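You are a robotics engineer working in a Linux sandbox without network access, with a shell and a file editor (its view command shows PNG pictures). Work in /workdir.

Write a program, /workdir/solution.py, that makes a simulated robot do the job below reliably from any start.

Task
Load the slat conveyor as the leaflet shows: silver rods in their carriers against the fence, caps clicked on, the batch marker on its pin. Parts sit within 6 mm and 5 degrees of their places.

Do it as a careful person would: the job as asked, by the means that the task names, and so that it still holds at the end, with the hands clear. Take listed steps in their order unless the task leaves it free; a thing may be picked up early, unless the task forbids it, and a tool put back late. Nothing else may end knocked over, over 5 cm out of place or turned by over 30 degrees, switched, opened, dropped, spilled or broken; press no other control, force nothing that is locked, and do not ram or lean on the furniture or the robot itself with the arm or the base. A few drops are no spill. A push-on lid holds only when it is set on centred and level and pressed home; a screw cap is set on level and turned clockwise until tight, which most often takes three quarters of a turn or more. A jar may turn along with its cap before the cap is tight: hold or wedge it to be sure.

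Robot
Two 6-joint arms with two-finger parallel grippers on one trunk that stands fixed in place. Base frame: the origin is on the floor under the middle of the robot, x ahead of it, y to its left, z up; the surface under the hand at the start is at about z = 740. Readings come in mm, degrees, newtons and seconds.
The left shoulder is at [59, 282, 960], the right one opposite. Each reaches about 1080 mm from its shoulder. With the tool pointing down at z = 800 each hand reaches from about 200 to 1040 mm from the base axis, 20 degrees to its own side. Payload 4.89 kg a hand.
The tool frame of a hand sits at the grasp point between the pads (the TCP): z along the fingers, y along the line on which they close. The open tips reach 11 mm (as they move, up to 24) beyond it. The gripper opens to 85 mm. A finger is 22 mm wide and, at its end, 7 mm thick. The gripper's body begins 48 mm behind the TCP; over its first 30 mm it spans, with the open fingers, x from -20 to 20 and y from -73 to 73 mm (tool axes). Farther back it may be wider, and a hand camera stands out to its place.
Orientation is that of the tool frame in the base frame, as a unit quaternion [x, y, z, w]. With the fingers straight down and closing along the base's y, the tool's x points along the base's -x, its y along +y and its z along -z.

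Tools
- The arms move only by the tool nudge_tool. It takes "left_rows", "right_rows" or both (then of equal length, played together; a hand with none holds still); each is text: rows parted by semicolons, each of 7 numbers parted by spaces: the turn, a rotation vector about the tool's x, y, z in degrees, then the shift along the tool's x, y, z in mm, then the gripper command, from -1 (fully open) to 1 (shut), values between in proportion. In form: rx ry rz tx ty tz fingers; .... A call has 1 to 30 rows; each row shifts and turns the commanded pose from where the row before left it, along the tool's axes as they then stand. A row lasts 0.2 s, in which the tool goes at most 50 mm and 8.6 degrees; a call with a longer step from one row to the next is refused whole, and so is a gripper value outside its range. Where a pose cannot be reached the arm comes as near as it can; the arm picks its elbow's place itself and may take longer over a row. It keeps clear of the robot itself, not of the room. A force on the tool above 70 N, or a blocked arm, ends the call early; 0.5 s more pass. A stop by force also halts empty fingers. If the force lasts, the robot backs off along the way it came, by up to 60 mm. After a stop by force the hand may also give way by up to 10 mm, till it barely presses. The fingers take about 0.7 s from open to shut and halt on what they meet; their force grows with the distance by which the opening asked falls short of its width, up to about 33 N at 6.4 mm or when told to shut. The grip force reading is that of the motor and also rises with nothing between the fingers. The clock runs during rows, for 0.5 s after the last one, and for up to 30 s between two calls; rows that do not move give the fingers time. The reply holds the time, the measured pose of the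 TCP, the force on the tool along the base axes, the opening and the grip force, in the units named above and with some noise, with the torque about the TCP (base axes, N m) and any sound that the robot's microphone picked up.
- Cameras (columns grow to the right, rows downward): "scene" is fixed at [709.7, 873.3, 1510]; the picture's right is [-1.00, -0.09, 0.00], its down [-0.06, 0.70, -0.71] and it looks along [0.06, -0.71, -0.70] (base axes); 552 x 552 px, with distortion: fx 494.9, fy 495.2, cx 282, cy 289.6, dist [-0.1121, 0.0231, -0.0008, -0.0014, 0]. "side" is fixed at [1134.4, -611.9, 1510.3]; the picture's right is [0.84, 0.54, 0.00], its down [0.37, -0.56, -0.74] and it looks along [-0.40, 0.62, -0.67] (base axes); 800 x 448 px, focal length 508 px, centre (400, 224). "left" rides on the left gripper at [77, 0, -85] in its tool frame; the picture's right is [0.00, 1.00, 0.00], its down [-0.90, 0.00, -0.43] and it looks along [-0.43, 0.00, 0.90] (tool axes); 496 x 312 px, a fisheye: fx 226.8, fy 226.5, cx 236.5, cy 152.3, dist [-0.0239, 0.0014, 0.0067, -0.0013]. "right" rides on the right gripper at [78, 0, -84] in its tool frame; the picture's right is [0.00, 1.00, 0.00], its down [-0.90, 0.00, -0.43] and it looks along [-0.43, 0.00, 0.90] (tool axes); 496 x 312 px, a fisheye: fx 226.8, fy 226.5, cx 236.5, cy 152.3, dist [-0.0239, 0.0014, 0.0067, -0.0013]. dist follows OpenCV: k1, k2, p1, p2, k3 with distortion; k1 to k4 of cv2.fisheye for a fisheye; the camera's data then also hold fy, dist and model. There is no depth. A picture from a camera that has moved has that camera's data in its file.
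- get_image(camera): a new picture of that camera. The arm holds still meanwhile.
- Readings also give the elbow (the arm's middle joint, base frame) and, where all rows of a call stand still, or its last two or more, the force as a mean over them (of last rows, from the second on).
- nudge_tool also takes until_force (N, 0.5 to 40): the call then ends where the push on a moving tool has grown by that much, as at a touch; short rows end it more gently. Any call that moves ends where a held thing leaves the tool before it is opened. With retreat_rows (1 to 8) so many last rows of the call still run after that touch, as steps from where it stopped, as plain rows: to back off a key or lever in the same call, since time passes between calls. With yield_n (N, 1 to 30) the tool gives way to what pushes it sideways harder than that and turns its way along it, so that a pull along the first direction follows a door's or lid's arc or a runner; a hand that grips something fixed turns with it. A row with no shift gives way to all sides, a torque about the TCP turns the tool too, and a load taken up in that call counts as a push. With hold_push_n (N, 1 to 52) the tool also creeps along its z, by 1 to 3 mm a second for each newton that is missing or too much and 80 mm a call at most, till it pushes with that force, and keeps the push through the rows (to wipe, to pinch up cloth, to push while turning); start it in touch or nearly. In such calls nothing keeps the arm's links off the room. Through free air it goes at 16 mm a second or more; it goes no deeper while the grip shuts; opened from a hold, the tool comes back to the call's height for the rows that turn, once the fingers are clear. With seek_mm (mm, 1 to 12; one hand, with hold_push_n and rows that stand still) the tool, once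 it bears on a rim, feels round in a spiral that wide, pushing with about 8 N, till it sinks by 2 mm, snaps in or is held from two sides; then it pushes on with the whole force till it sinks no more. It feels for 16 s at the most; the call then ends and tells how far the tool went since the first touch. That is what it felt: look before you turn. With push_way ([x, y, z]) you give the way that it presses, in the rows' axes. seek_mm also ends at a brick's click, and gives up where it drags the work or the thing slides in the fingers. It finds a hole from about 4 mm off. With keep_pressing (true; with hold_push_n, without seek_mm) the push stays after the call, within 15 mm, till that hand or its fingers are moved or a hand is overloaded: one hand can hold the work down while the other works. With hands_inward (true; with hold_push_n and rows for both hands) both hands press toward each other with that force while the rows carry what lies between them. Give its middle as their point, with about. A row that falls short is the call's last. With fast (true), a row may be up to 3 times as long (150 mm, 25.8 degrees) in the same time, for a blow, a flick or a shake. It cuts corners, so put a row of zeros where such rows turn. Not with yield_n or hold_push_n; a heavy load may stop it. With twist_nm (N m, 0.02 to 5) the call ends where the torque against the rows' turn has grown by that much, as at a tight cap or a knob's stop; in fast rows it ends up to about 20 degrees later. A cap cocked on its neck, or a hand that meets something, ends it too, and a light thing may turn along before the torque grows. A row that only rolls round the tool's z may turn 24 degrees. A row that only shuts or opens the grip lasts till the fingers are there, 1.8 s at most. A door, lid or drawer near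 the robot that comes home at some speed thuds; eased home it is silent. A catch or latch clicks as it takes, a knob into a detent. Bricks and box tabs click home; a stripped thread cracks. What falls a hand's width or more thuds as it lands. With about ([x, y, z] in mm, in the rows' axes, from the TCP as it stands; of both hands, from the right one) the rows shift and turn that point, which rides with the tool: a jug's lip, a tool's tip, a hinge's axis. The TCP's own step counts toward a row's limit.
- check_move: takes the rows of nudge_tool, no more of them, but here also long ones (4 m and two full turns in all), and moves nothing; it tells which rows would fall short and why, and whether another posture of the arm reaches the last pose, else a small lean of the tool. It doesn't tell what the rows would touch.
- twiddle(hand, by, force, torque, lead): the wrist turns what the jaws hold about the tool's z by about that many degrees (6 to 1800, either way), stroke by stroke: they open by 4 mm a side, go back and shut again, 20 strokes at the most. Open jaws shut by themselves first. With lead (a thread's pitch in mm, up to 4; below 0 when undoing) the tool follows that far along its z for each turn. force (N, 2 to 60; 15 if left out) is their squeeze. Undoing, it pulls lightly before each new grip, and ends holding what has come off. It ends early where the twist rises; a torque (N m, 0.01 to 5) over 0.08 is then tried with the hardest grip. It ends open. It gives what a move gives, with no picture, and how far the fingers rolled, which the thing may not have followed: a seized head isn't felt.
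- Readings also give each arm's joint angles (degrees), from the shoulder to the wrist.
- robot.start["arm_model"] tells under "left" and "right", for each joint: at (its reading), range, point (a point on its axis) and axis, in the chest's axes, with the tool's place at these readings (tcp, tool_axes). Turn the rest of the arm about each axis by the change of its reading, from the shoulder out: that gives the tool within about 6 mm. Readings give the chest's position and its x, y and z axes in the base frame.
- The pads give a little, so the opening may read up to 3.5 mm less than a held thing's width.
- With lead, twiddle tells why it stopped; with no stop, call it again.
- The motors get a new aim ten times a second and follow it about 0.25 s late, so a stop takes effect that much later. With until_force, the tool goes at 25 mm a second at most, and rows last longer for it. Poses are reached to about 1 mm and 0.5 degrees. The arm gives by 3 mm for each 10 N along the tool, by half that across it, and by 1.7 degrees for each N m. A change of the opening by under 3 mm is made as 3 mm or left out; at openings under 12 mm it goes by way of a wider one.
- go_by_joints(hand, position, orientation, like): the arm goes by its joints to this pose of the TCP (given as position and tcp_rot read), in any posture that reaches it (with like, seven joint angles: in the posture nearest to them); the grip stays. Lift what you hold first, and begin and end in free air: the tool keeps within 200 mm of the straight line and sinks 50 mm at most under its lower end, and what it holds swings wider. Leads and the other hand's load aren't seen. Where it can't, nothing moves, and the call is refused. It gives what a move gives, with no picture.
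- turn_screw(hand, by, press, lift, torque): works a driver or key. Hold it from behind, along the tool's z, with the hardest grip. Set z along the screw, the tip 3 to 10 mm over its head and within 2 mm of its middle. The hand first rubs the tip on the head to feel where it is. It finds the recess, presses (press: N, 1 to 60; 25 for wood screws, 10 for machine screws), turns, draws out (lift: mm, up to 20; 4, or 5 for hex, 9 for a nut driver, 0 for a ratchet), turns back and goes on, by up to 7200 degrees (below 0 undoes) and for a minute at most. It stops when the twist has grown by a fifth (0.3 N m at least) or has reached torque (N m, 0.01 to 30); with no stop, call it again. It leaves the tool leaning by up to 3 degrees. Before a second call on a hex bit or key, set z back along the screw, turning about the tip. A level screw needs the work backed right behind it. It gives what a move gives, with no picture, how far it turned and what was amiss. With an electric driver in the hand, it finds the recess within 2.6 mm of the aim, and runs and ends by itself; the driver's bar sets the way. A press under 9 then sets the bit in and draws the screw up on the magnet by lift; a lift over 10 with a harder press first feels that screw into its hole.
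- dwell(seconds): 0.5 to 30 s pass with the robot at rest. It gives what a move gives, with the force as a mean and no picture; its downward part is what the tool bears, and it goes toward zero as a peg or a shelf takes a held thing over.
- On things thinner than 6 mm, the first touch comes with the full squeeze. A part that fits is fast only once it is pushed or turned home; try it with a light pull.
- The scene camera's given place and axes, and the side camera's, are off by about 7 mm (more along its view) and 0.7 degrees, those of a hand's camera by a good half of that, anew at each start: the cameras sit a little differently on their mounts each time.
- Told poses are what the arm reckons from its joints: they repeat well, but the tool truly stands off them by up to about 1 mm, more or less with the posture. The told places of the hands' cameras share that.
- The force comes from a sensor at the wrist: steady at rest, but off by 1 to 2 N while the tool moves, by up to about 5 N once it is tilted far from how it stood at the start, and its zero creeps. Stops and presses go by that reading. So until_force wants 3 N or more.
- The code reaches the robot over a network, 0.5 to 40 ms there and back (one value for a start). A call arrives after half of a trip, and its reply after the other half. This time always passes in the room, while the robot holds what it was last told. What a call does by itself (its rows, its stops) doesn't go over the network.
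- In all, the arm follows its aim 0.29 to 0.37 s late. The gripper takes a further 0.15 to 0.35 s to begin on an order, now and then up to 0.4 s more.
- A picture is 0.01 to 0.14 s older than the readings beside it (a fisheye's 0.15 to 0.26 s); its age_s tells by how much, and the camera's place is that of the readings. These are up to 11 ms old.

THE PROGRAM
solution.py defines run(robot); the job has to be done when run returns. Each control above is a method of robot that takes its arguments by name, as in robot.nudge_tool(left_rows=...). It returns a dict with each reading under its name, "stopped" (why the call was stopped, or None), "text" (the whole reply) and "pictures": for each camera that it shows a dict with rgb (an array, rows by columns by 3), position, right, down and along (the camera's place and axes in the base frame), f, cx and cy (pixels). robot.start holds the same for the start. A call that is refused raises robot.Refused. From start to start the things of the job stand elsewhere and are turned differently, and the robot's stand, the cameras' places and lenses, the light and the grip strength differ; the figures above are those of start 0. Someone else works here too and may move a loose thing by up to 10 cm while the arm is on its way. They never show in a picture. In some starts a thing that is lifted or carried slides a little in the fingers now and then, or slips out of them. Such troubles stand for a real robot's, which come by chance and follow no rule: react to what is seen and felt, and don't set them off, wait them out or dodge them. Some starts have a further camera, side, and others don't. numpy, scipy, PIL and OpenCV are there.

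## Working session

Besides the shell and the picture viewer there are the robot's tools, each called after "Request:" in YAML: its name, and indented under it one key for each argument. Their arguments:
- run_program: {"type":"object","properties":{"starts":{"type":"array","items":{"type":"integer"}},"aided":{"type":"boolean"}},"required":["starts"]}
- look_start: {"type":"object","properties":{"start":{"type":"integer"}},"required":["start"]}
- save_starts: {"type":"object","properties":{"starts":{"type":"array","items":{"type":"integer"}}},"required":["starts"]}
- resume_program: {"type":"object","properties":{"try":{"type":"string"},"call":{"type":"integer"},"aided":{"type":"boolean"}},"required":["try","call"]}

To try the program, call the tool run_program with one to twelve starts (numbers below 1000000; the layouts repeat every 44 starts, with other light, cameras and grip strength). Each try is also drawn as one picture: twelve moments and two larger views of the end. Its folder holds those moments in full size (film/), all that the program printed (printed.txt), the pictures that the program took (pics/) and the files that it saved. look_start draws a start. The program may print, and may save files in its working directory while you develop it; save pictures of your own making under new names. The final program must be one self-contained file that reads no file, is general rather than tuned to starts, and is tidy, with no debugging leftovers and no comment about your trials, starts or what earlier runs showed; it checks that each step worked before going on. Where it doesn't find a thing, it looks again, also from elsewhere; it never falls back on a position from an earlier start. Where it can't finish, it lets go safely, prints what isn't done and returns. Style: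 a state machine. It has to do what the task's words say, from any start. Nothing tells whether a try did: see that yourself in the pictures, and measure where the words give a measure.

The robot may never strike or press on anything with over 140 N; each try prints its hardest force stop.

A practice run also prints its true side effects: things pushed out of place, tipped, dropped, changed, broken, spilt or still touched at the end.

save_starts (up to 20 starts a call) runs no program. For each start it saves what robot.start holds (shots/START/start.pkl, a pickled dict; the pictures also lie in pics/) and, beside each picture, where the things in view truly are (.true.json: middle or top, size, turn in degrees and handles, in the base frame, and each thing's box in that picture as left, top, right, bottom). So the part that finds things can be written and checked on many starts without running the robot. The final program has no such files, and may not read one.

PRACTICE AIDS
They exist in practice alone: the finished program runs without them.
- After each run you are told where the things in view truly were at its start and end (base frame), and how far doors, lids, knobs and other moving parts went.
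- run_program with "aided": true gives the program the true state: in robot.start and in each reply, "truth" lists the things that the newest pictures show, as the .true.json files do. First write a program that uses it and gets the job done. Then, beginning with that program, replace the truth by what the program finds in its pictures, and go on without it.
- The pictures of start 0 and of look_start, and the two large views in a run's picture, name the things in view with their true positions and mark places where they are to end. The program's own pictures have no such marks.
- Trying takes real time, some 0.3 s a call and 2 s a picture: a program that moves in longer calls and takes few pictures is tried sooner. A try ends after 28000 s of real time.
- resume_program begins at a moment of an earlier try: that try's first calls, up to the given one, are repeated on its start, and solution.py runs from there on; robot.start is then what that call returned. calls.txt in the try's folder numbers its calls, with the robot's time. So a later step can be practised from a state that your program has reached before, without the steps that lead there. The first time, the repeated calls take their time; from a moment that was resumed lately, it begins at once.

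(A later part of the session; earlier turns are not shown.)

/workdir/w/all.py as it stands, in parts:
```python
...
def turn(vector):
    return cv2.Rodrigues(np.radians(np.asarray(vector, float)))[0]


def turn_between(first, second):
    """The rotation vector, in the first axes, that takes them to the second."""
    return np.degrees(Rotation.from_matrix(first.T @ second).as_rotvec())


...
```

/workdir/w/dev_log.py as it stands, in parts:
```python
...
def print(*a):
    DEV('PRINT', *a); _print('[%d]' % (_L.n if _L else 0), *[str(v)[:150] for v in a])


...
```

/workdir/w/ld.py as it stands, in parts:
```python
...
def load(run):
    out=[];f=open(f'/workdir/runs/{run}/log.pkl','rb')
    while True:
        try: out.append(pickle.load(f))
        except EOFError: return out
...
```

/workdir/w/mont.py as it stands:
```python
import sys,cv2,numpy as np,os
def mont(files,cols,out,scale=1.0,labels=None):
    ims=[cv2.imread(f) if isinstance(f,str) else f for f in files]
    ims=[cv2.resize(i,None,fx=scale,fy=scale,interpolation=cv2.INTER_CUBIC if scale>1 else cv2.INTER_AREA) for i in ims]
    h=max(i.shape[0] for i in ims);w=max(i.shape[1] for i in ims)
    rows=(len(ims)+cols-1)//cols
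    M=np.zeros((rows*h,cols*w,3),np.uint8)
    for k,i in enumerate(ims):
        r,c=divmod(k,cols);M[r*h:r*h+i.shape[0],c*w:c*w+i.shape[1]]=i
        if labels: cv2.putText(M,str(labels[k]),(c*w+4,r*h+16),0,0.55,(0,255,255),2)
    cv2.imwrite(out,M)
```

Request:
run_program:
  starts: [1,2,3,4,5,6,7,9]
  aided: true

```text
start 1: the program ran to its end; ended at 1582 s after 818 calls; force stops 0; side effects: none; picture: runs/010_start1/film.png
truly, at the start (base frame, mm): medium silver rod middle [786.0, -414.0, 752.0], turned -81.0 degrees; thin silver rod middle [819.0, 402.0, 750.0], turned -97.0 degrees; thick silver rod middle [746.0, 247.0, 756.0], turned 90.0 degrees; thin silver rod middle [755.0, -315.0, 750.0], turned 78.0 degrees; medium silver rod middle [831.0, 318.0, 752.0], turned -79.0 degrees; thick silver rod middle [808.0, -500.0, 756.0], turned 86.0 degrees; thin silver rod middle [786.0, 195.0, 750.0], turned -95.0 degrees; batch marker middle [1072.0, 359.0, 771.0], turned 174.0 degrees; blue rod cap middle [697.0, 97.0, 749.0], turned 79.0 degrees; red rod cap middle [696.0, -94.0, 749.0], turned -118.0 degrees; yellow rod cap middle [745.0, -244.0, 749.0], turned -49.0 degrees; red rod cap middle [774.0, 139.0, 749.0], turned 173.0 degrees; blue rod cap middle [767.0, -175.0, 749.0], turned -71.0 degrees; yellow rod cap middle [800.0, -100.0, 749.0], turned 6.0 degrees; red rod cap middle [755.0, 31.0, 749.0], turned 154.0 degrees
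truly, at the end (base frame, mm): medium silver rod middle [786.0, -414.0, 752.0], turned -81.0 degrees; thin silver rod middle [925.0, 36.0, 841.0], turned -90.0 degrees; thick silver rod middle [925.0, -22.0, 847.0], turned -90.0 degrees; thin silver rod middle [755.0, -315.0, 750.0], turned 78.0 degrees; medium silver rod middle [925.0, 94.0, 843.0], turned -90.0 degrees; thick silver rod middle [808.0, -500.0, 756.0], turned 86.0 degrees; thin silver rod middle [786.0, 195.0, 750.0], turned -95.0 degrees; batch marker middle [1072.0, 359.0, 771.0], turned 174.0 degrees; blue rod cap middle [697.0, 97.0, 749.0], turned 79.0 degrees; red rod cap middle [696.0, -94.0, 749.0], turned -118.0 degrees; yellow rod cap middle [745.0, -244.0, 749.0], turned -49.0 degrees; red rod cap middle [774.0, 139.0, 749.0], turned 173.0 degrees; blue rod cap middle [767.0, -175.0, 749.0], turned -71.0 degrees; yellow rod cap middle [800.0, -100.0, 749.0], turned 6.0 degrees; red rod cap middle [755.0, 31.0, 749.0], turned 154.0 degrees
[54] release: the 25 mm rod is not seen in its place
[106] release: the 20 mm rod is not seen in its place
[135] inspect: a move ended early (the arm fell short)
[184] release: the 32 mm rod is not seen in its place
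[216] inspect: the 20 mm rod is no longer where it was
[231] survey: a move ended early (the arm fell short)
[263] inspect: the 20 mm rod is no longer where it was
[280] survey: a move ended early (the arm fell short)
[311] inspect: the 20 mm rod is no longer where it was
[322] survey: a move ended early (the arm fell short)
[354] inspect: the 20 mm rod is no longer where it was
[379] survey: a move ended early (the arm fell short)
[410] inspect: the 20 mm rod is no longer where it was
[442] inspect: the 20 mm rod is no longer where it was
[449] survey: a move ended early (the arm fell short)
[478] inspect: a move ended early (the arm fell short)
[509] inspect: the 20 mm rod is no longer where it was
[541] inspect: the 20 mm rod is no longer where it was
[556] survey: a move ended early (the arm fell short)
[588] inspect: the 20 mm rod is no longer where it was
[605] survey: a move ended early (the arm fell short)
[636] inspect: the 20 mm rod is no longer where it was
[647] survey: a move ended early (the arm fell short)
[679] inspect: the 20 mm rod is no longer where it was
[711] inspect: the 20 mm rod is no longer where it was
[728] survey: a move ended early (the arm fell short)
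[759] inspect: the 20 mm rod is no longer where it was
[762] survey: a move ended early (the arm fell short)
[794] inspect: the 20 mm rod is no longer where it was
[817] survey: a move ended early (the arm fell short)
[818] Not done: the 20 mm rod 232 mm along from the pin is not home.
[818] Not done: the 25 mm rod 290 mm along from the pin is not home.
[818] Not done: the 32 mm rod 348 mm along from the pin is not home.
[818] Not done: the 20 mm rod 406 mm along from the pin is not home.
[818] Not done: the marker 0 mm along from the pin is not home.
[818] Not done: the blue cap 58 mm along from the pin is not home.
[818] Not done: the red cap 116 mm along from the pin is not home.
[818] Not done: the yellow cap 174 mm along from the pin is not home.
[818] Not done: the red cap 232 mm along from the pin is not home.
[818] Not done: the blue cap 290 mm along from the pin is not home.
[818] Not done: the yellow cap 348 mm along from the pin is not home.
[818] Not done: the red cap 406 mm along from the pin is not home.

start 2: the program ran to its end; ended at 940 s after 550 calls; force stops 0; side effects: none; picture: runs/010_start2/film.png
truly, at the start (base frame, mm): medium silver rod middle [771.0, -229.0, 752.0], turned -92.0 degrees; thin silver rod middle [711.0, 571.0, 750.0], turned -84.0 degrees; thick silver rod middle [784.0, 400.0, 756.0], turned 95.0 degrees; thin silver rod middle [755.0, -149.0, 750.0], turned 105.0 degrees; medium silver rod middle [767.0, 472.0, 752.0], turned -82.0 degrees; thick silver rod middle [770.0, -290.0, 756.0], turned 86.0 degrees; thin silver rod middle [723.0, 334.0, 750.0], turned -93.0 degrees; batch marker middle [925.0, 433.0, 771.0], turned 152.0 degrees; blue rod cap middle [612.0, 267.0, 749.0],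 turned 64.0 degrees; red rod cap middle [704.0, 6.0, 749.0], turned -136.0 degrees; yellow rod cap middle [792.0, 36.0, 749.0], turned 30.0 degrees; red rod cap middle [785.0, 219.0, 749.0], turned 100.0 degrees; blue rod cap middle [723.0, -64.0, 749.0], turned 46.0 degrees; yellow rod cap middle [725.0, 240.0, 749.0], turned 87.0 degrees; red rod cap middle [705.0, 108.0, 749.0], turned -1.0 degrees
truly, at the end (base frame, mm): medium silver rod middle [875.0, 13.0, 843.0], turned -90.0 degrees; thin silver rod middle [874.0, 186.0, 841.0], turned -90.0 degrees; thick silver rod middle [876.0, 129.0, 847.0], turned -90.0 degrees; thin silver rod middle [876.0, -104.0, 841.0], turned -90.0 degrees; medium silver rod middle [876.0, 245.0, 843.0], turned -90.0 degrees; thick silver rod middle [876.0, -46.0, 847.0], turned -90.0 degrees; thin silver rod middle [876.0, 70.0, 841.0], turned -90.0 degrees; batch marker middle [908.0, 303.0, 846.0], turned 152.0 degrees; blue rod cap middle [793.0, 245.0, 843.0], turned 90.0 degrees; red rod cap middle [793.0, -104.0, 841.0], turned -90.0 degrees; yellow rod cap middle [793.0, -46.0, 847.0], turned 89.0 degrees; red rod cap middle [791.0, 186.0, 841.0], turned 90.0 degrees; blue rod cap middle [792.0, 13.0, 843.0], turned 90.0 degrees; yellow rod cap middle [793.0, 129.0, 847.0], turned -90.0 degrees; red rod cap middle [793.0, 70.0, 841.0], turned 90.0 degrees
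[192] release: the 25 mm rod is not seen in its place
[223] inspect: the 32 mm rod is no longer where it was
[355] grasp: the fingers closed to 0 mm on the red cap

start 3: the program ran to its end; ended at 801 s after 454 calls; force stops 0; side effects: none; picture: runs/010_start3/film.png
truly, at the start (base frame, mm): medium silver rod middle [793.0, -351.0, 752.0], turned -96.0 degrees; thin silver rod middle [779.0, 494.0, 750.0], turned -108.0 degrees; thick silver rod middle [740.0, 315.0, 756.0], turned 91.0 degrees; thin silver rod middle [714.0, -260.0, 750.0], turned 80.0 degrees; medium silver rod middle [723.0, 374.0, 752.0], turned -87.0 degrees; thick silver rod middle [769.0, -452.0, 756.0], turned 124.0 degrees; thin silver rod middle [702.0, 253.0, 750.0], turned -97.0 degrees; batch marker middle [1032.0, 439.0, 771.0], turned 18.0 degrees; blue rod cap middle [796.0, 83.0, 749.0], turned -13.0 degrees; red rod cap middle [754.0, -157.0, 749.0], turned 17.0 degrees; yellow rod cap middle [669.0, -136.0, 749.0], turned 95.0 degrees; red rod cap middle [741.0, 188.0, 749.0], turned 164.0 degrees; blue rod cap middle [749.0, -105.0, 749.0], turned -105.0 degrees; yellow rod cap middle [744.0, -28.0, 749.0], turned 70.0 degrees; red rod cap middle [812.0, 14.0, 749.0], turned -57.0 degrees
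truly, at the end (base frame, mm): medium silver rod middle [875.0, -88.0, 843.0], turned -90.0 degrees; thin silver rod middle [876.0, 87.0, 841.0], turned -90.0 degrees; thick silver rod middle [876.0, 29.0, 847.0], turned -90.0 degrees; thin silver rod middle [875.0, -204.0, 841.0], turned -90.0 degrees; medium silver rod middle [876.0, 145.0, 843.0], turned -90.0 degrees; thick silver rod middle [876.0, -146.0, 847.0], turned -90.0 degrees; thin silver rod middle [876.0, -29.0, 841.0], turned -90.0 degrees; batch marker middle [908.0, 203.0, 846.0], turned 18.0 degrees; blue rod cap middle [793.0, 144.0, 843.0], turned -90.0 degrees; red rod cap middle [792.0, -203.0, 841.0], turned -90.0 degrees; yellow rod cap middle [793.0, 29.0, 847.0], turned 90.0 degrees; red rod cap middle [793.0, 86.0, 841.0], turned 90.0 degrees; blue rod cap middle [792.0, -87.0, 843.0], turned 90.0 degrees; yellow rod cap middle [793.0, -146.0, 847.0], turned -90.0 degrees; red rod cap middle [793.0, -29.0, 841.0], turned 90.0 degrees

start 4: the program ran to its end; ended at 1025 s after 559 calls; force stops 0; side effects: none; picture: runs/010_start4/film.png
truly, at the start (base frame, mm): medium silver rod middle [753.0, -187.0, 752.0], turned -84.0 degrees; thin silver rod middle [738.0, 593.0, 750.0], turned -108.0 degrees; thick silver rod middle [703.0, 449.0, 756.0], turned 93.0 degrees; thin silver rod middle [774.0, -133.0, 750.0], turned 87.0 degrees; medium silver rod middle [720.0, 505.0, 752.0], turned -87.0 degrees; thick silver rod middle [827.0, -292.0, 756.0], turned 55.0 degrees; thin silver rod middle [725.0, 400.0, 750.0], turned -90.0 degrees; batch marker middle [915.0, 547.0, 771.0], turned -8.0 degrees; blue rod cap middle [765.0, 248.0, 749.0],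 turned 92.0 degrees; red rod cap middle [749.0, 120.0, 749.0], turned -7.0 degrees; yellow rod cap middle [750.0, -63.0, 749.0], turned 123.0 degrees; red rod cap middle [718.0, 250.0, 749.0], turned -124.0 degrees; blue rod cap middle [793.0, 166.0, 749.0], turned -177.0 degrees; yellow rod cap middle [637.0, 212.0, 749.0], turned 140.0 degrees; red rod cap middle [665.0, 137.0, 749.0], turned 165.0 degrees
truly, at the end (base frame, mm): medium silver rod middle [876.0, 63.0, 843.0], turned -90.0 degrees; thin silver rod middle [876.0, 237.0, 841.0], turned -90.0 degrees; thick silver rod middle [875.0, 179.0, 847.0], turned -90.0 degrees; thin silver rod middle [876.0, -53.0, 841.0], turned -90.0 degrees; medium silver rod middle [876.0, 294.0, 843.0], turned -90.0 degrees; thick silver rod middle [876.0, 5.0, 847.0], turned -90.0 degrees; thin silver rod middle [876.0, 121.0, 841.0], turned -90.0 degrees; batch marker middle [908.0, 353.0, 846.0], turned -8.0 degrees; blue rod cap middle [793.0, 63.0, 843.0], turned -90.0 degrees; red rod cap middle [793.0, -53.0, 841.0], turned 90.0 degrees; yellow rod cap middle [793.0, 5.0, 847.0], turned -90.0 degrees; red rod cap middle [793.0, 120.0, 841.0], turned 90.0 degrees; blue rod cap middle [793.0, 294.0, 843.0], turned 90.0 degrees; yellow rod cap middle [792.0, 178.0, 847.0], turned 90.0 degrees; red rod cap middle [793.0, 237.0, 841.0], turned 90.0 degrees
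[176] release: the 25 mm rod is not seen in its place
[258] inspect: a move ended early (the arm fell short)
[287] inspect: a move ended early (the arm fell short)
[410] grasp: the fingers closed to 0 mm on the red cap

start 5: the program ran to its end; ended at 1043 s after 582 calls; force stops 0; side effects: none; picture: runs/010_start5/film.png
truly, at the start (base frame, mm): medium silver rod middle [785.0, -242.0, 752.0], turned -74.0 degrees; thin silver rod middle [801.0, 602.0, 750.0], turned -79.0 degrees; thick silver rod middle [709.0, 394.0, 756.0], turned 88.0 degrees; thin silver rod middle [763.0, -170.0, 750.0], turned 93.0 degrees; medium silver rod middle [806.0, 479.0, 752.0], turned -95.0 degrees; thick silver rod middle [746.0, -342.0, 756.0], turned 74.0 degrees; thin silver rod middle [725.0, 338.0, 750.0], turned -85.0 degrees; batch marker middle [937.0, 434.0, 771.0], turned -43.0 degrees; blue rod cap middle [687.0, 193.0, 749.0], turned -154.0 degrees; red rod cap middle [736.0, -24.0, 749.0], turned 70.0 degrees; yellow rod cap middle [699.0, -117.0, 749.0], turned 166.0 degrees; red rod cap middle [736.0, 268.0, 749.0], turned 153.0 degrees; blue rod cap middle [691.0, 47.0, 749.0], turned 25.0 degrees; yellow rod cap middle [786.0, 202.0, 749.0], turned 33.0 degrees; red rod cap middle [705.0, 124.0, 749.0], turned -33.0 degrees
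truly, at the end (base frame, mm): medium silver rod middle [876.0, 13.0, 843.0], turned -90.0 degrees; thin silver rod middle [876.0, 187.0, 841.0], turned -90.0 degrees; thick silver rod middle [876.0, 129.0, 847.0], turned -90.0 degrees; thin silver rod middle [876.0, -103.0, 841.0], turned -91.0 degrees; medium silver rod middle [876.0, 245.0, 843.0], turned -90.0 degrees; thick silver rod middle [876.0, -44.0, 847.0], turned -90.0 degrees; thin silver rod middle [876.0, 72.0, 841.0], turned -90.0 degrees; batch marker middle [908.0, 303.0, 846.0], turned -43.0 degrees; blue rod cap middle [793.0, 245.0, 843.0], turned -90.0 degrees; red rod cap middle [793.0, -101.0, 841.0], turned 89.0 degrees; yellow rod cap middle [793.0, -44.0, 847.0], turned -90.0 degrees; red rod cap middle [793.0, 187.0, 841.0], turned 90.0 degrees; blue rod cap middle [793.0, 13.0, 843.0], turned 90.0 degrees; yellow rod cap middle [793.0, 129.0, 847.0], turned 90.0 degrees; red rod cap middle [793.0, 72.0, 841.0], turned -90.0 degrees
[170] release: the 25 mm rod is not seen in its place
[252] inspect: a move ended early (the arm fell short)
[373] grasp: a move ended early (stopped in row 8 (left hand): the held thing left the tool; the commanded pose is now the measured one)
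[399] survey: a move ended early (the arm fell short)
[501] grasp: a move ended early (stopped in row 8 (right hand): the held thing left the tool; the commanded pose is now the measured one)

start 6: the program ran to its end; ended at 767 s after 460 calls; force stops 0; side effects: none; picture: runs/010_start6/film.png
truly, at the start (base frame, mm): medium silver rod middle [812.0, -337.0, 752.0], turned -97.0 degrees; thin silver rod middle [739.0, 476.0, 750.0], turned -121.0 degrees; thick silver rod middle [754.0, 320.0, 756.0], turned 94.0 degrees; thin silver rod middle [705.0, -256.0, 750.0], turned 94.0 degrees; medium silver rod middle [724.0, 384.0, 752.0], turned -87.0 degrees; thick silver rod middle [804.0, -410.0, 756.0], turned 85.0 degrees; thin silver rod middle [757.0, 227.0, 750.0], turned -111.0 degrees; batch marker middle [1038.0, 316.0, 771.0], turned -18.0 degrees; blue rod cap middle [735.0, 148.0, 749.0], turned -169.0 degrees; red rod cap middle [653.0, -193.0, 749.0], turned -154.0 degrees; yellow rod cap middle [744.0, -182.0, 749.0], turned 160.0 degrees; red rod cap middle [623.0, 179.0, 749.0], turned 110.0 degrees; blue rod cap middle [691.0, -61.0, 749.0], turned -51.0 degrees; yellow rod cap middle [765.0, 17.0, 749.0], turned -164.0 degrees; red rod cap middle [710.0, 95.0, 749.0], turned -123.0 degrees
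truly, at the end (base frame, mm): medium silver rod middle [876.0, -86.0, 843.0], turned -90.0 degrees; thin silver rod middle [876.0, 87.0, 841.0], turned -90.0 degrees; thick silver rod middle [876.0, 29.0, 847.0], turned -90.0 degrees; thin silver rod middle [876.0, -203.0, 841.0], turned -90.0 degrees; medium silver rod middle [876.0, 146.0, 843.0], turned -90.0 degrees; thick silver rod middle [874.0, -146.0, 847.0], turned -90.0 degrees; thin silver rod middle [876.0, -29.0, 841.0], turned -90.0 degrees; batch marker middle [907.0, 203.0, 846.0], turned -18.0 degrees; blue rod cap middle [793.0, 146.0, 843.0], turned 90.0 degrees; red rod cap middle [793.0, -203.0, 841.0], turned -90.0 degrees; yellow rod cap middle [791.0, -145.0, 847.0], turned -90.0 degrees; red rod cap middle [793.0, 87.0, 841.0], turned 90.0 degrees; blue rod cap middle [793.0, -86.0, 843.0], turned 90.0 degrees; yellow rod cap middle [793.0, 30.0, 847.0], turned 90.0 degrees; red rod cap middle [793.0, -30.0, 841.0], turned 90.0 degrees
[129] release: the 20 mm rod is not seen in its place

start 7: the program ran to its end; ended at 801 s after 458 calls; force stops 0; side effects: none; picture: runs/010_start7/film.png
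truly, at the start (base frame, mm): medium silver rod middle [880.0, -279.0, 752.0], turned -90.0 degrees; thin silver rod middle [905.0, 554.0, 750.0], turned -122.0 degrees; thick silver rod middle [831.0, 348.0, 756.0], turned 94.0 degrees; thin silver rod middle [823.0, -192.0, 750.0], turned 62.0 degrees; medium silver rod middle [847.0, 413.0, 752.0], turned -89.0 degrees; thick silver rod middle [805.0, -360.0, 756.0], turned 89.0 degrees; thin silver rod middle [775.0, 300.0, 750.0], turned -90.0 degrees; batch marker middle [1023.0, 424.0, 771.0], turned 0.0 degrees; blue rod cap middle [734.0, 130.0, 749.0], turned -104.0 degrees; red rod cap middle [717.0, -12.0, 749.0], turned 154.0 degrees; yellow rod cap middle [723.0, -282.0, 749.0], turned -118.0 degrees; red rod cap middle [697.0, 191.0, 749.0], turned 141.0 degrees; blue rod cap middle [721.0, -95.0, 749.0], turned 76.0 degrees; yellow rod cap middle [806.0, 30.0, 749.0], turned -124.0 degrees; red rod cap middle [676.0, 117.0, 749.0], turned 59.0 degrees
truly, at the end (base frame, mm): medium silver rod middle [926.0, -37.0, 843.0], turned -90.0 degrees; thin silver rod middle [925.0, 136.0, 841.0], turned -90.0 degrees; thick silver rod middle [926.0, 79.0, 847.0], turned -90.0 degrees; thin silver rod middle [924.0, -154.0, 841.0], turned -90.0 degrees; medium silver rod middle [926.0, 195.0, 843.0], turned -90.0 degrees; thick silver rod middle [925.0, -95.0, 847.0], turned -90.0 degrees; thin silver rod middle [925.0, 21.0, 841.0], turned -90.0 degrees; batch marker middle [958.0, 253.0, 846.0], turned 0.0 degrees; blue rod cap middle [843.0, 195.0, 843.0], turned -90.0 degrees; red rod cap middle [841.0, -154.0, 841.0], turned 90.0 degrees; yellow rod cap middle [842.0, -95.0, 847.0], turned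 -90.0 degrees; red rod cap middle [842.0, 136.0, 841.0], turned 90.0 degrees; blue rod cap middle [843.0, -38.0, 843.0], turned 90.0 degrees; yellow rod cap middle [842.0, 79.0, 847.0], turned 90.0 degrees; red rod cap middle [842.0, 20.0, 841.0], turned 90.0 degrees
[102] release: the 32 mm rod is not seen in its place
[153] release: the 20 mm rod is not seen in its place

start 9: the program ran to its end; ended at 1342 s after 756 calls; force stops 0; side effects: none; picture: runs/010_start9/film.png
truly, at the start (base frame, mm): medium silver rod middle [867.0, -346.0, 752.0], turned -91.0 degrees; thin silver rod middle [924.0, 471.0, 750.0], turned -62.0 degrees; thick silver rod middle [851.0, 293.0, 756.0], turned 89.0 degrees; thin silver rod middle [841.0, -260.0, 750.0], turned 75.0 degrees; medium silver rod middle [804.0, 376.0, 752.0], turned -95.0 degrees; thick silver rod middle [921.0, -435.0, 756.0], turned 120.0 degrees; thin silver rod middle [831.0, 236.0, 750.0], turned -90.0 degrees; batch marker middle [967.0, 376.0, 771.0], turned -50.0 degrees; blue rod cap middle [844.0, 66.0, 749.0], turned -7.0 degrees; red rod cap middle [759.0, -122.0, 749.0], turned -69.0 degrees; yellow rod cap middle [831.0, -127.0, 749.0], turned 15.0 degrees; red rod cap middle [822.0, 144.0, 749.0], turned 62.0 degrees; blue rod cap middle [806.0, -47.0, 749.0], turned 112.0 degrees; yellow rod cap middle [783.0, 23.0, 749.0], turned 38.0 degrees; red rod cap middle [757.0, 146.0, 749.0], turned -104.0 degrees
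truly, at the end (base frame, mm): medium silver rod middle [975.0, -88.0, 843.0], turned -90.0 degrees; thin silver rod middle [974.0, 87.0, 841.0], turned -90.0 degrees; thick silver rod middle [976.0, -145.0, 847.0], turned -90.0 degrees; thin silver rod middle [976.0, -203.0, 841.0], turned -90.0 degrees; medium silver rod middle [975.0, 145.0, 843.0], turned -90.0 degrees; thick silver rod middle [976.0, 29.0, 847.0], turned -90.0 degrees; thin silver rod middle [975.0, -30.0, 841.0], turned -90.0 degrees; batch marker middle [1008.0, 202.0, 846.0], turned -50.0 degrees; blue rod cap middle [892.0, 145.0, 843.0], turned 90.0 degrees; red rod cap middle [893.0, -203.0, 841.0], turned -90.0 degrees; yellow rod cap middle [893.0, -145.0, 847.0], turned -90.0 degrees; red rod cap middle [892.0, -30.0, 841.0], turned -89.0 degrees; blue rod cap middle [806.0, -47.0, 749.0], turned 112.0 degrees; yellow rod cap middle [893.0, 28.0, 847.0], turned -90.0 degrees; red rod cap middle [891.0, 86.0, 841.0], turned -90.0 degrees
[76] release: the 20 mm rod is not seen in its place
[149] release: the 32 mm rod is not seen in its place
[201] release: the 20 mm rod is not seen in its place
[254] release: the 25 mm rod is not seen in its place
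[352] release: the 32 mm rod is not seen in its place
[403] release: the 20 mm rod is not seen in its place
[606] grasp: the fingers closed to 0 mm on the red cap
[700] survey: a move ended early (the arm fell short)
[756] Not done: the 25 mm rod 290 mm along from the pin is not home.
[756] Not done: the blue cap 290 mm along from the pin is not home.
```

```bash
cd /workdir/runs && for s in 1 2 3 4 5 6 7 9; do echo == $s; grep -E ' home .*rod' 010_start$s/dev.txt | head -40 | awk '{printf "%s:%s/%s/%s ", $1,$4,$(NF-1),$NF}'; echo; done; grep -B3 -A1 'fell short' 010_start{4,5,9}/dev.txt | cut -c1-260; grep -B4 'closed to' 010_start{2,4,9}/dev.txt | cut -c1-260
```

```text
== 1
54:25/0.00/0 82:25/0.63/79 106:20/0.00/0 134:20/0.80/25 134:25/0.68/80 163:20/0.96/24 163:25/0.78/126 184:32/0.00/0 212:32/0.84/25 212:20/0.75/24 212:25/0.74/125 259:32/0.77/26 259:20/0.85/26 259:25/0.67/78 308:32/0.88/26 308:20/0.77/26 308:25/0.72/78 350:32/0.85/26 350:20/0.88/26 350:25/0.71/128 407:32/0.96/24 407:20/0.96/24 407:25/0.72/78 438:32/0.83/24 438:20/0.96/24 438:25/0.67/78 477:32/0.92/26 477:20/0.64/25 477:25/0.73/126 506:32/0.71/24 506:20/0.83/24 506:25/0.74/125 537:32/0.92/24 537:20/0.83/24 537:25/0.74/126 584:32/0.81/26 584:20/0.88/26 584:25/0.67/78 633:32/0.88/26 633:20/0.96/26 
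== 2
93:25/0.76/41 115:20/0.88/41 143:32/0.85/40 164:20/0.88/34 192:25/0.00/0 220:25/0.54/81 220:20/0.81/43 220:32/0.68/78 220:20/0.94/47 220:25/0.73/106 251:25/0.52/81 251:20/0.76/42 251:32/0.71/78 251:20/0.94/47 251:25/0.72/106 278:32/1.00/28 304:20/0.88/32 385:20/0.69/150 385:32/0.72/74 385:25/0.67/52 385:20/0.90/42 385:32/0.74/81 385:20/0.96/47 
== 3
91:25/0.88/41 116:20/0.90/41 141:32/0.91/35 163:20/0.96/27 189:25/0.82/40 215:32/0.79/39 240:20/0.91/35 
== 4
76:25/0.74/34 101:20/0.91/32 125:32/0.94/33 150:20/0.92/36 176:25/0.00/0 204:25/0.77/39 204:20/0.61/56 204:32/0.87/61 204:20/0.87/47 204:25/0.64/113 230:32/0.68/25 255:20/0.89/36 286:20/0.70/174 286:32/0.69/105 286:25/0.92/39 286:20/0.79/47 286:32/0.83/58 286:20/0.81/47 286:25/0.57/113 315:20/0.68/171 315:32/0.81/105 315:25/0.85/39 315:20/0.78/46 315:32/0.86/57 315:20/0.83/47 315:25/0.57/113 440:20/0.71/173 440:32/0.69/154 440:25/0.75/52 440:20/0.83/46 
== 5
73:25/0.86/29 95:20/0.86/29 122:32/0.94/31 144:20/1.00/27 170:25/0.00/0 198:25/0.85/41 198:20/0.57/63 198:32/0.87/47 198:20/0.68/62 198:25/0.64/105 223:32/0.84/25 249:20/0.83/36 280:20/0.72/162 280:32/0.56/140 280:25/0.80/41 280:20/0.75/52 280:32/0.82/55 280:20/0.68/62 280:25/0.76/59 427:20/0.61/161 427:32/0.57/141 427:25/0.71/41 427:20/0.68/53 530:20/0.68/161 
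== 6
52:25/0.87/39 75:20/0.97/38 104:32/0.97/29 129:20/0.00/0 157:20/0.83/47 157:32/0.51/76 157:20/0.65/62 157:25/0.64/92 185:25/0.77/35 209:32/0.76/34 252:20/0.82/33 
== 7
54:25/0.86/35 79:20/0.86/29 102:32/0.00/0 130:32/0.80/60 130:20/0.82/45 130:25/0.70/82 153:20/0.00/0 181:20/0.59/63 181:32/0.87/61 181:20/0.78/45 181:25/0.58/129 204:25/0.94/17 230:32/0.79/33 251:20/0.92/36 
== 9
54:25/0.86/22 76:20/0.00/0 104:20/0.83/35 104:25/0.57/152 149:32/0.00/0 177:32/0.80/51 177:20/0.73/33 177:25/0.63/199 201:20/0.00/0 229:20/0.85/41 229:32/0.85/54 229:20/0.97/35 229:25/0.63/198 254:25/0.00/0 282:25/0.41/44 282:20/0.88/40 282:32/0.90/51 282:20/0.91/33 282:25/0.54/199 309:25/0.41/44 309:20/0.88/40 309:32/0.90/51 309:20/0.91/33 309:25/0.68/111 352:32/0.00/0 380:32/0.53/75 380:25/0.53/47 380:20/0.83/41 380:32/0.91/53 380:20/0.80/35 380:25/0.52/151 403:20/0.00/0 431:20/0.57/125 431:32/0.64/74 431:25/0.43/30 431:20/0.75/40 431:32/0.79/52 431:20/0.82/33 431:25/0.57/199 458:20/0.75/110 
010_start4/dev.txt-255 t451 state CHOOSE
010_start4/dev.txt-255 t451 state INSPECT
010_start4/dev.txt-255 t451 plan 7 left marker@[  6.2 397.   31. ]^[0.0, 0.0, -1.0] [  2.4 397.   41.5   0.   20. ] 52.00 drop(marker@[  0.  203.  106.2]^[-0.0, -0.0, -1.0] y0 True)
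010_start4/dev.txt:258 t462 PRINT inspect: a move ended early (the arm fell short)
010_start4/dev.txt-258 t462 state RECOVER
--
010_start4/dev.txt-286 t504 state CHOOSE
010_start4/dev.txt-286 t504 state INSPECT
010_start4/dev.txt-286 t504 plan 7 left marker@[  6.3 397.2  31. ]^[0.0, 0.0, -1.0] [  2.5 397.2  41.5   0.   20. ] 52.00 drop(marker@[  0.  203.  106.2]^[-0.0, -0.0, -1.0] y0 True)
010_start4/dev.txt:287 t518 PRINT inspect: a move ended early (the arm fell short)
010_start4/dev.txt-287 t518 state RECOVER
--
010_start5/dev.txt-249 t442 state CHOOSE
010_start5/dev.txt-249 t442 state INSPECT
010_start5/dev.txt-249 t442 plan 7 left marker@[ 29.  334.4  31. ]^[0.0, 0.0, -1.0] [ 25.2 334.4  41.5   0.   20. ] 52.00 drop(marker@[  0.  203.  106.2]^[-0.0, -0.0, -1.0] y0 True)
010_start5/dev.txt:252 t452 PRINT inspect: a move ended early (the arm fell short)
010_start5/dev.txt-252 t452 state RECOVER
--
010_start5/dev.txt-373 t657 PRINT grasp: a move ended early (stopped in row 8 (left hand): the held thing left the tool; the commanded pose is now the measured one)
010_start5/dev.txt-373 t657 state RECOVER
010_start5/dev.txt-375 t659 state SURVEY
010_start5/dev.txt:399 t701 PRINT survey: a move ended early (the arm fell short)
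010_start5/dev.txt-399 t701 state RECOVER
--
010_start9/dev.txt-682 t1208 home red cap [3.7 0.1 0.2] 0.91 46
010_start9/dev.txt-682 t1208 state CHOOSE
010_start9/dev.txt-682 t1208 state SURVEY
010_start9/dev.txt:700 t1239 PRINT survey: a move ended early (the arm fell short)
010_start9/dev.txt-700 t1239 state RECOVER
010_start2/dev.txt-347 t589 plan 9 left red cap@[-240.8   74.6    9. ]^[0.0, 0.0, -1.0] [-232.6   74.6   29.1    0.   -22. ] 46.00 drop(red cap@[-115.2   87.   101.3]^[1.0, 0.0, 0.0] y0 True)
010_start2/dev.txt-350 t594 inspect red cap@[-240.8   74.6    9. ]^[0.0, 0.0, -1.0] fit(red cap@[-239.6   74.5    9. ]^[0.0, 0.0, -1.0] q1.00 n46)
010_start2/dev.txt-350 t594 state GRASP
010_start2/dev.txt-355 t602 width red cap 0.00 [-0.5  0.1 -0.3]
010_start2/dev.txt:355 t602 PRINT grasp: the fingers closed to 0 mm on the red cap
--
010_start4/dev.txt-401 t726 plan 11 left red cap@[-189.9   99.9    9. ]^[0.0, 0.0, -1.0] [-196.9   95.8   29.1 -150.   -22. ] 46.00 drop(red cap@[-115.2  -29.   101.3]^[1.0, 0.0, 0.0] y0 True)
010_start4/dev.txt-404 t733 inspect red cap@[-189.9   99.9    9. ]^[0.0, 0.0, -1.0] fit(red cap@[-190.6   99.4    9. ]^[0.0, 0.0, -1.0] q1.00 n46)
010_start4/dev.txt-404 t733 state GRASP
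010_start4/dev.txt-410 t742 width red cap 0.00 [ 0.  -0.   0.2]
010_start4/dev.txt:410 t742 PRINT grasp: the fingers closed to 0 mm on the red cap
--
010_start9/dev.txt-598 t1062 plan 14 right red cap@[-249.4 -122.3    9. ]^[0.0, 0.0, -1.0] [-241.3 -122.3   29.1    0.   -22. ] 46.00 drop(red cap@[-115.2 -203.   101.3]^[1.0, 0.0, 0.0] y0 True)
010_start9/dev.txt-601 t1066 inspect red cap@[-249.4 -122.3    9. ]^[0.0, 0.0, -1.0] fit(red cap@[-250.2 -122.     9. ]^[0.0, 0.0, -1.0] q1.00 n46)
010_start9/dev.txt-601 t1066 state GRASP
010_start9/dev.txt-606 t1074 width red cap 0.00 [ 0.2 -0.1 -0.2]
010_start9/dev.txt:606 t1074 PRINT grasp: the fingers closed to 0 mm on the red cap
```

```bash
cd /workdir/w && python3 - <<'EOF'
from ld import *
for run,n in (('010_start4',258),('010_start4',287),('010_start5',252),('010_start5',399),('010_start9',700),('010_start1',135),('010_start1',231),('010_start1',280)):
    L=[x for x in load(run) if x[0]!='note'];_,kw,r=L[n];h=list(kw)[0][:-5];p=L[n-1][2] if 'left_position' in L[n-1][2] else L[n-2][2]
    rows=np.array([x.split() for x in kw[h+'_rows'].split(';')],float);P=np.array(p[h+'_position']);R=Rotation.from_quat(p[h+'_tcp_rot']).as_matrix()
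    for x in rows: P=P+R@x[3:6];R=R@turn(x[:3])
    print(run,n,h,len(rows),rows[-1],r['stopped'],np.array(r[h+'_position'])-P,turn_between(R,Rotation.from_quat(r[h+'_tcp_rot']).as_matrix()),r[h+'_joint angles'])
EOF
```

```text
010_start4 258 left 18 [ 0.  0.  0.  0.  0.  0. -1.] None [-0.97  0.04 -0.78] [-0.01  0.09 -0.14] [-19.3, 49.1, 0.0, 68.1, 135.7, 83.8, -18.1]
010_start4 287 right 24 [ 0.  0.  0.  0.  0.  0. -1.] None [-1.23  0.56 -1.67] [-0.13  0.17  0.06] [-27.4, -8.3, 0.0, 109.9, 101.8, 90.1, -27.3]
010_start5 252 left 18 [ 0.  0.  0.  0.  0.  0. -1.] None [-0.44 -1.03 -0.65] [-0.    0.19  0.06] [-10.6, 51.0, 0.0, 64.7, 135.4, 86.1, -10.1]
010_start5 399 right 10 [ 0.  0.  0.  0.  0.  0. -1.] None [-0.12 -0.14 -0.  ] [-0.07  0.21  0.33] [19.7, 64.3, 0.0, 21.6, 85.6, 90.1, 79.7]
010_start9 700 left 14 [ 0.  0.  0.  0.  0.  0. -1.] None [-0.5  -0.42  1.32] [-0.13  0.31 -0.19] [-10.5, 53.9, 0.0, 39.8, 93.9, 90.0, -99.8]
010_start1 135 right 20 [ 0.  0.  0.  0.  0.  0. -1.] None [ 1.96 -1.29 -1.16] [-0.16 -0.09 -0.53] [-27.5, -7.7, 0.0, 109.9, 102.3, 89.8, -27.6]
010_start1 231 left 22 [ 0.  0.  0.  0.  0.  0. -1.] None [2.33 1.2  1.46] [-0.17  0.19  0.36] [-28.0, -8.1, 0.0, 110.5, 102.7, 89.9, -27.9]
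010_start1 280 right 12 [ 0.  0.  0.  0.  0.  0. -1.] None [ 0.42  0.07 -1.43] [0. 0. 0.] [-12.9, 33.2, 0.0, 68.3, 101.2, 89.8, -13.0]
```

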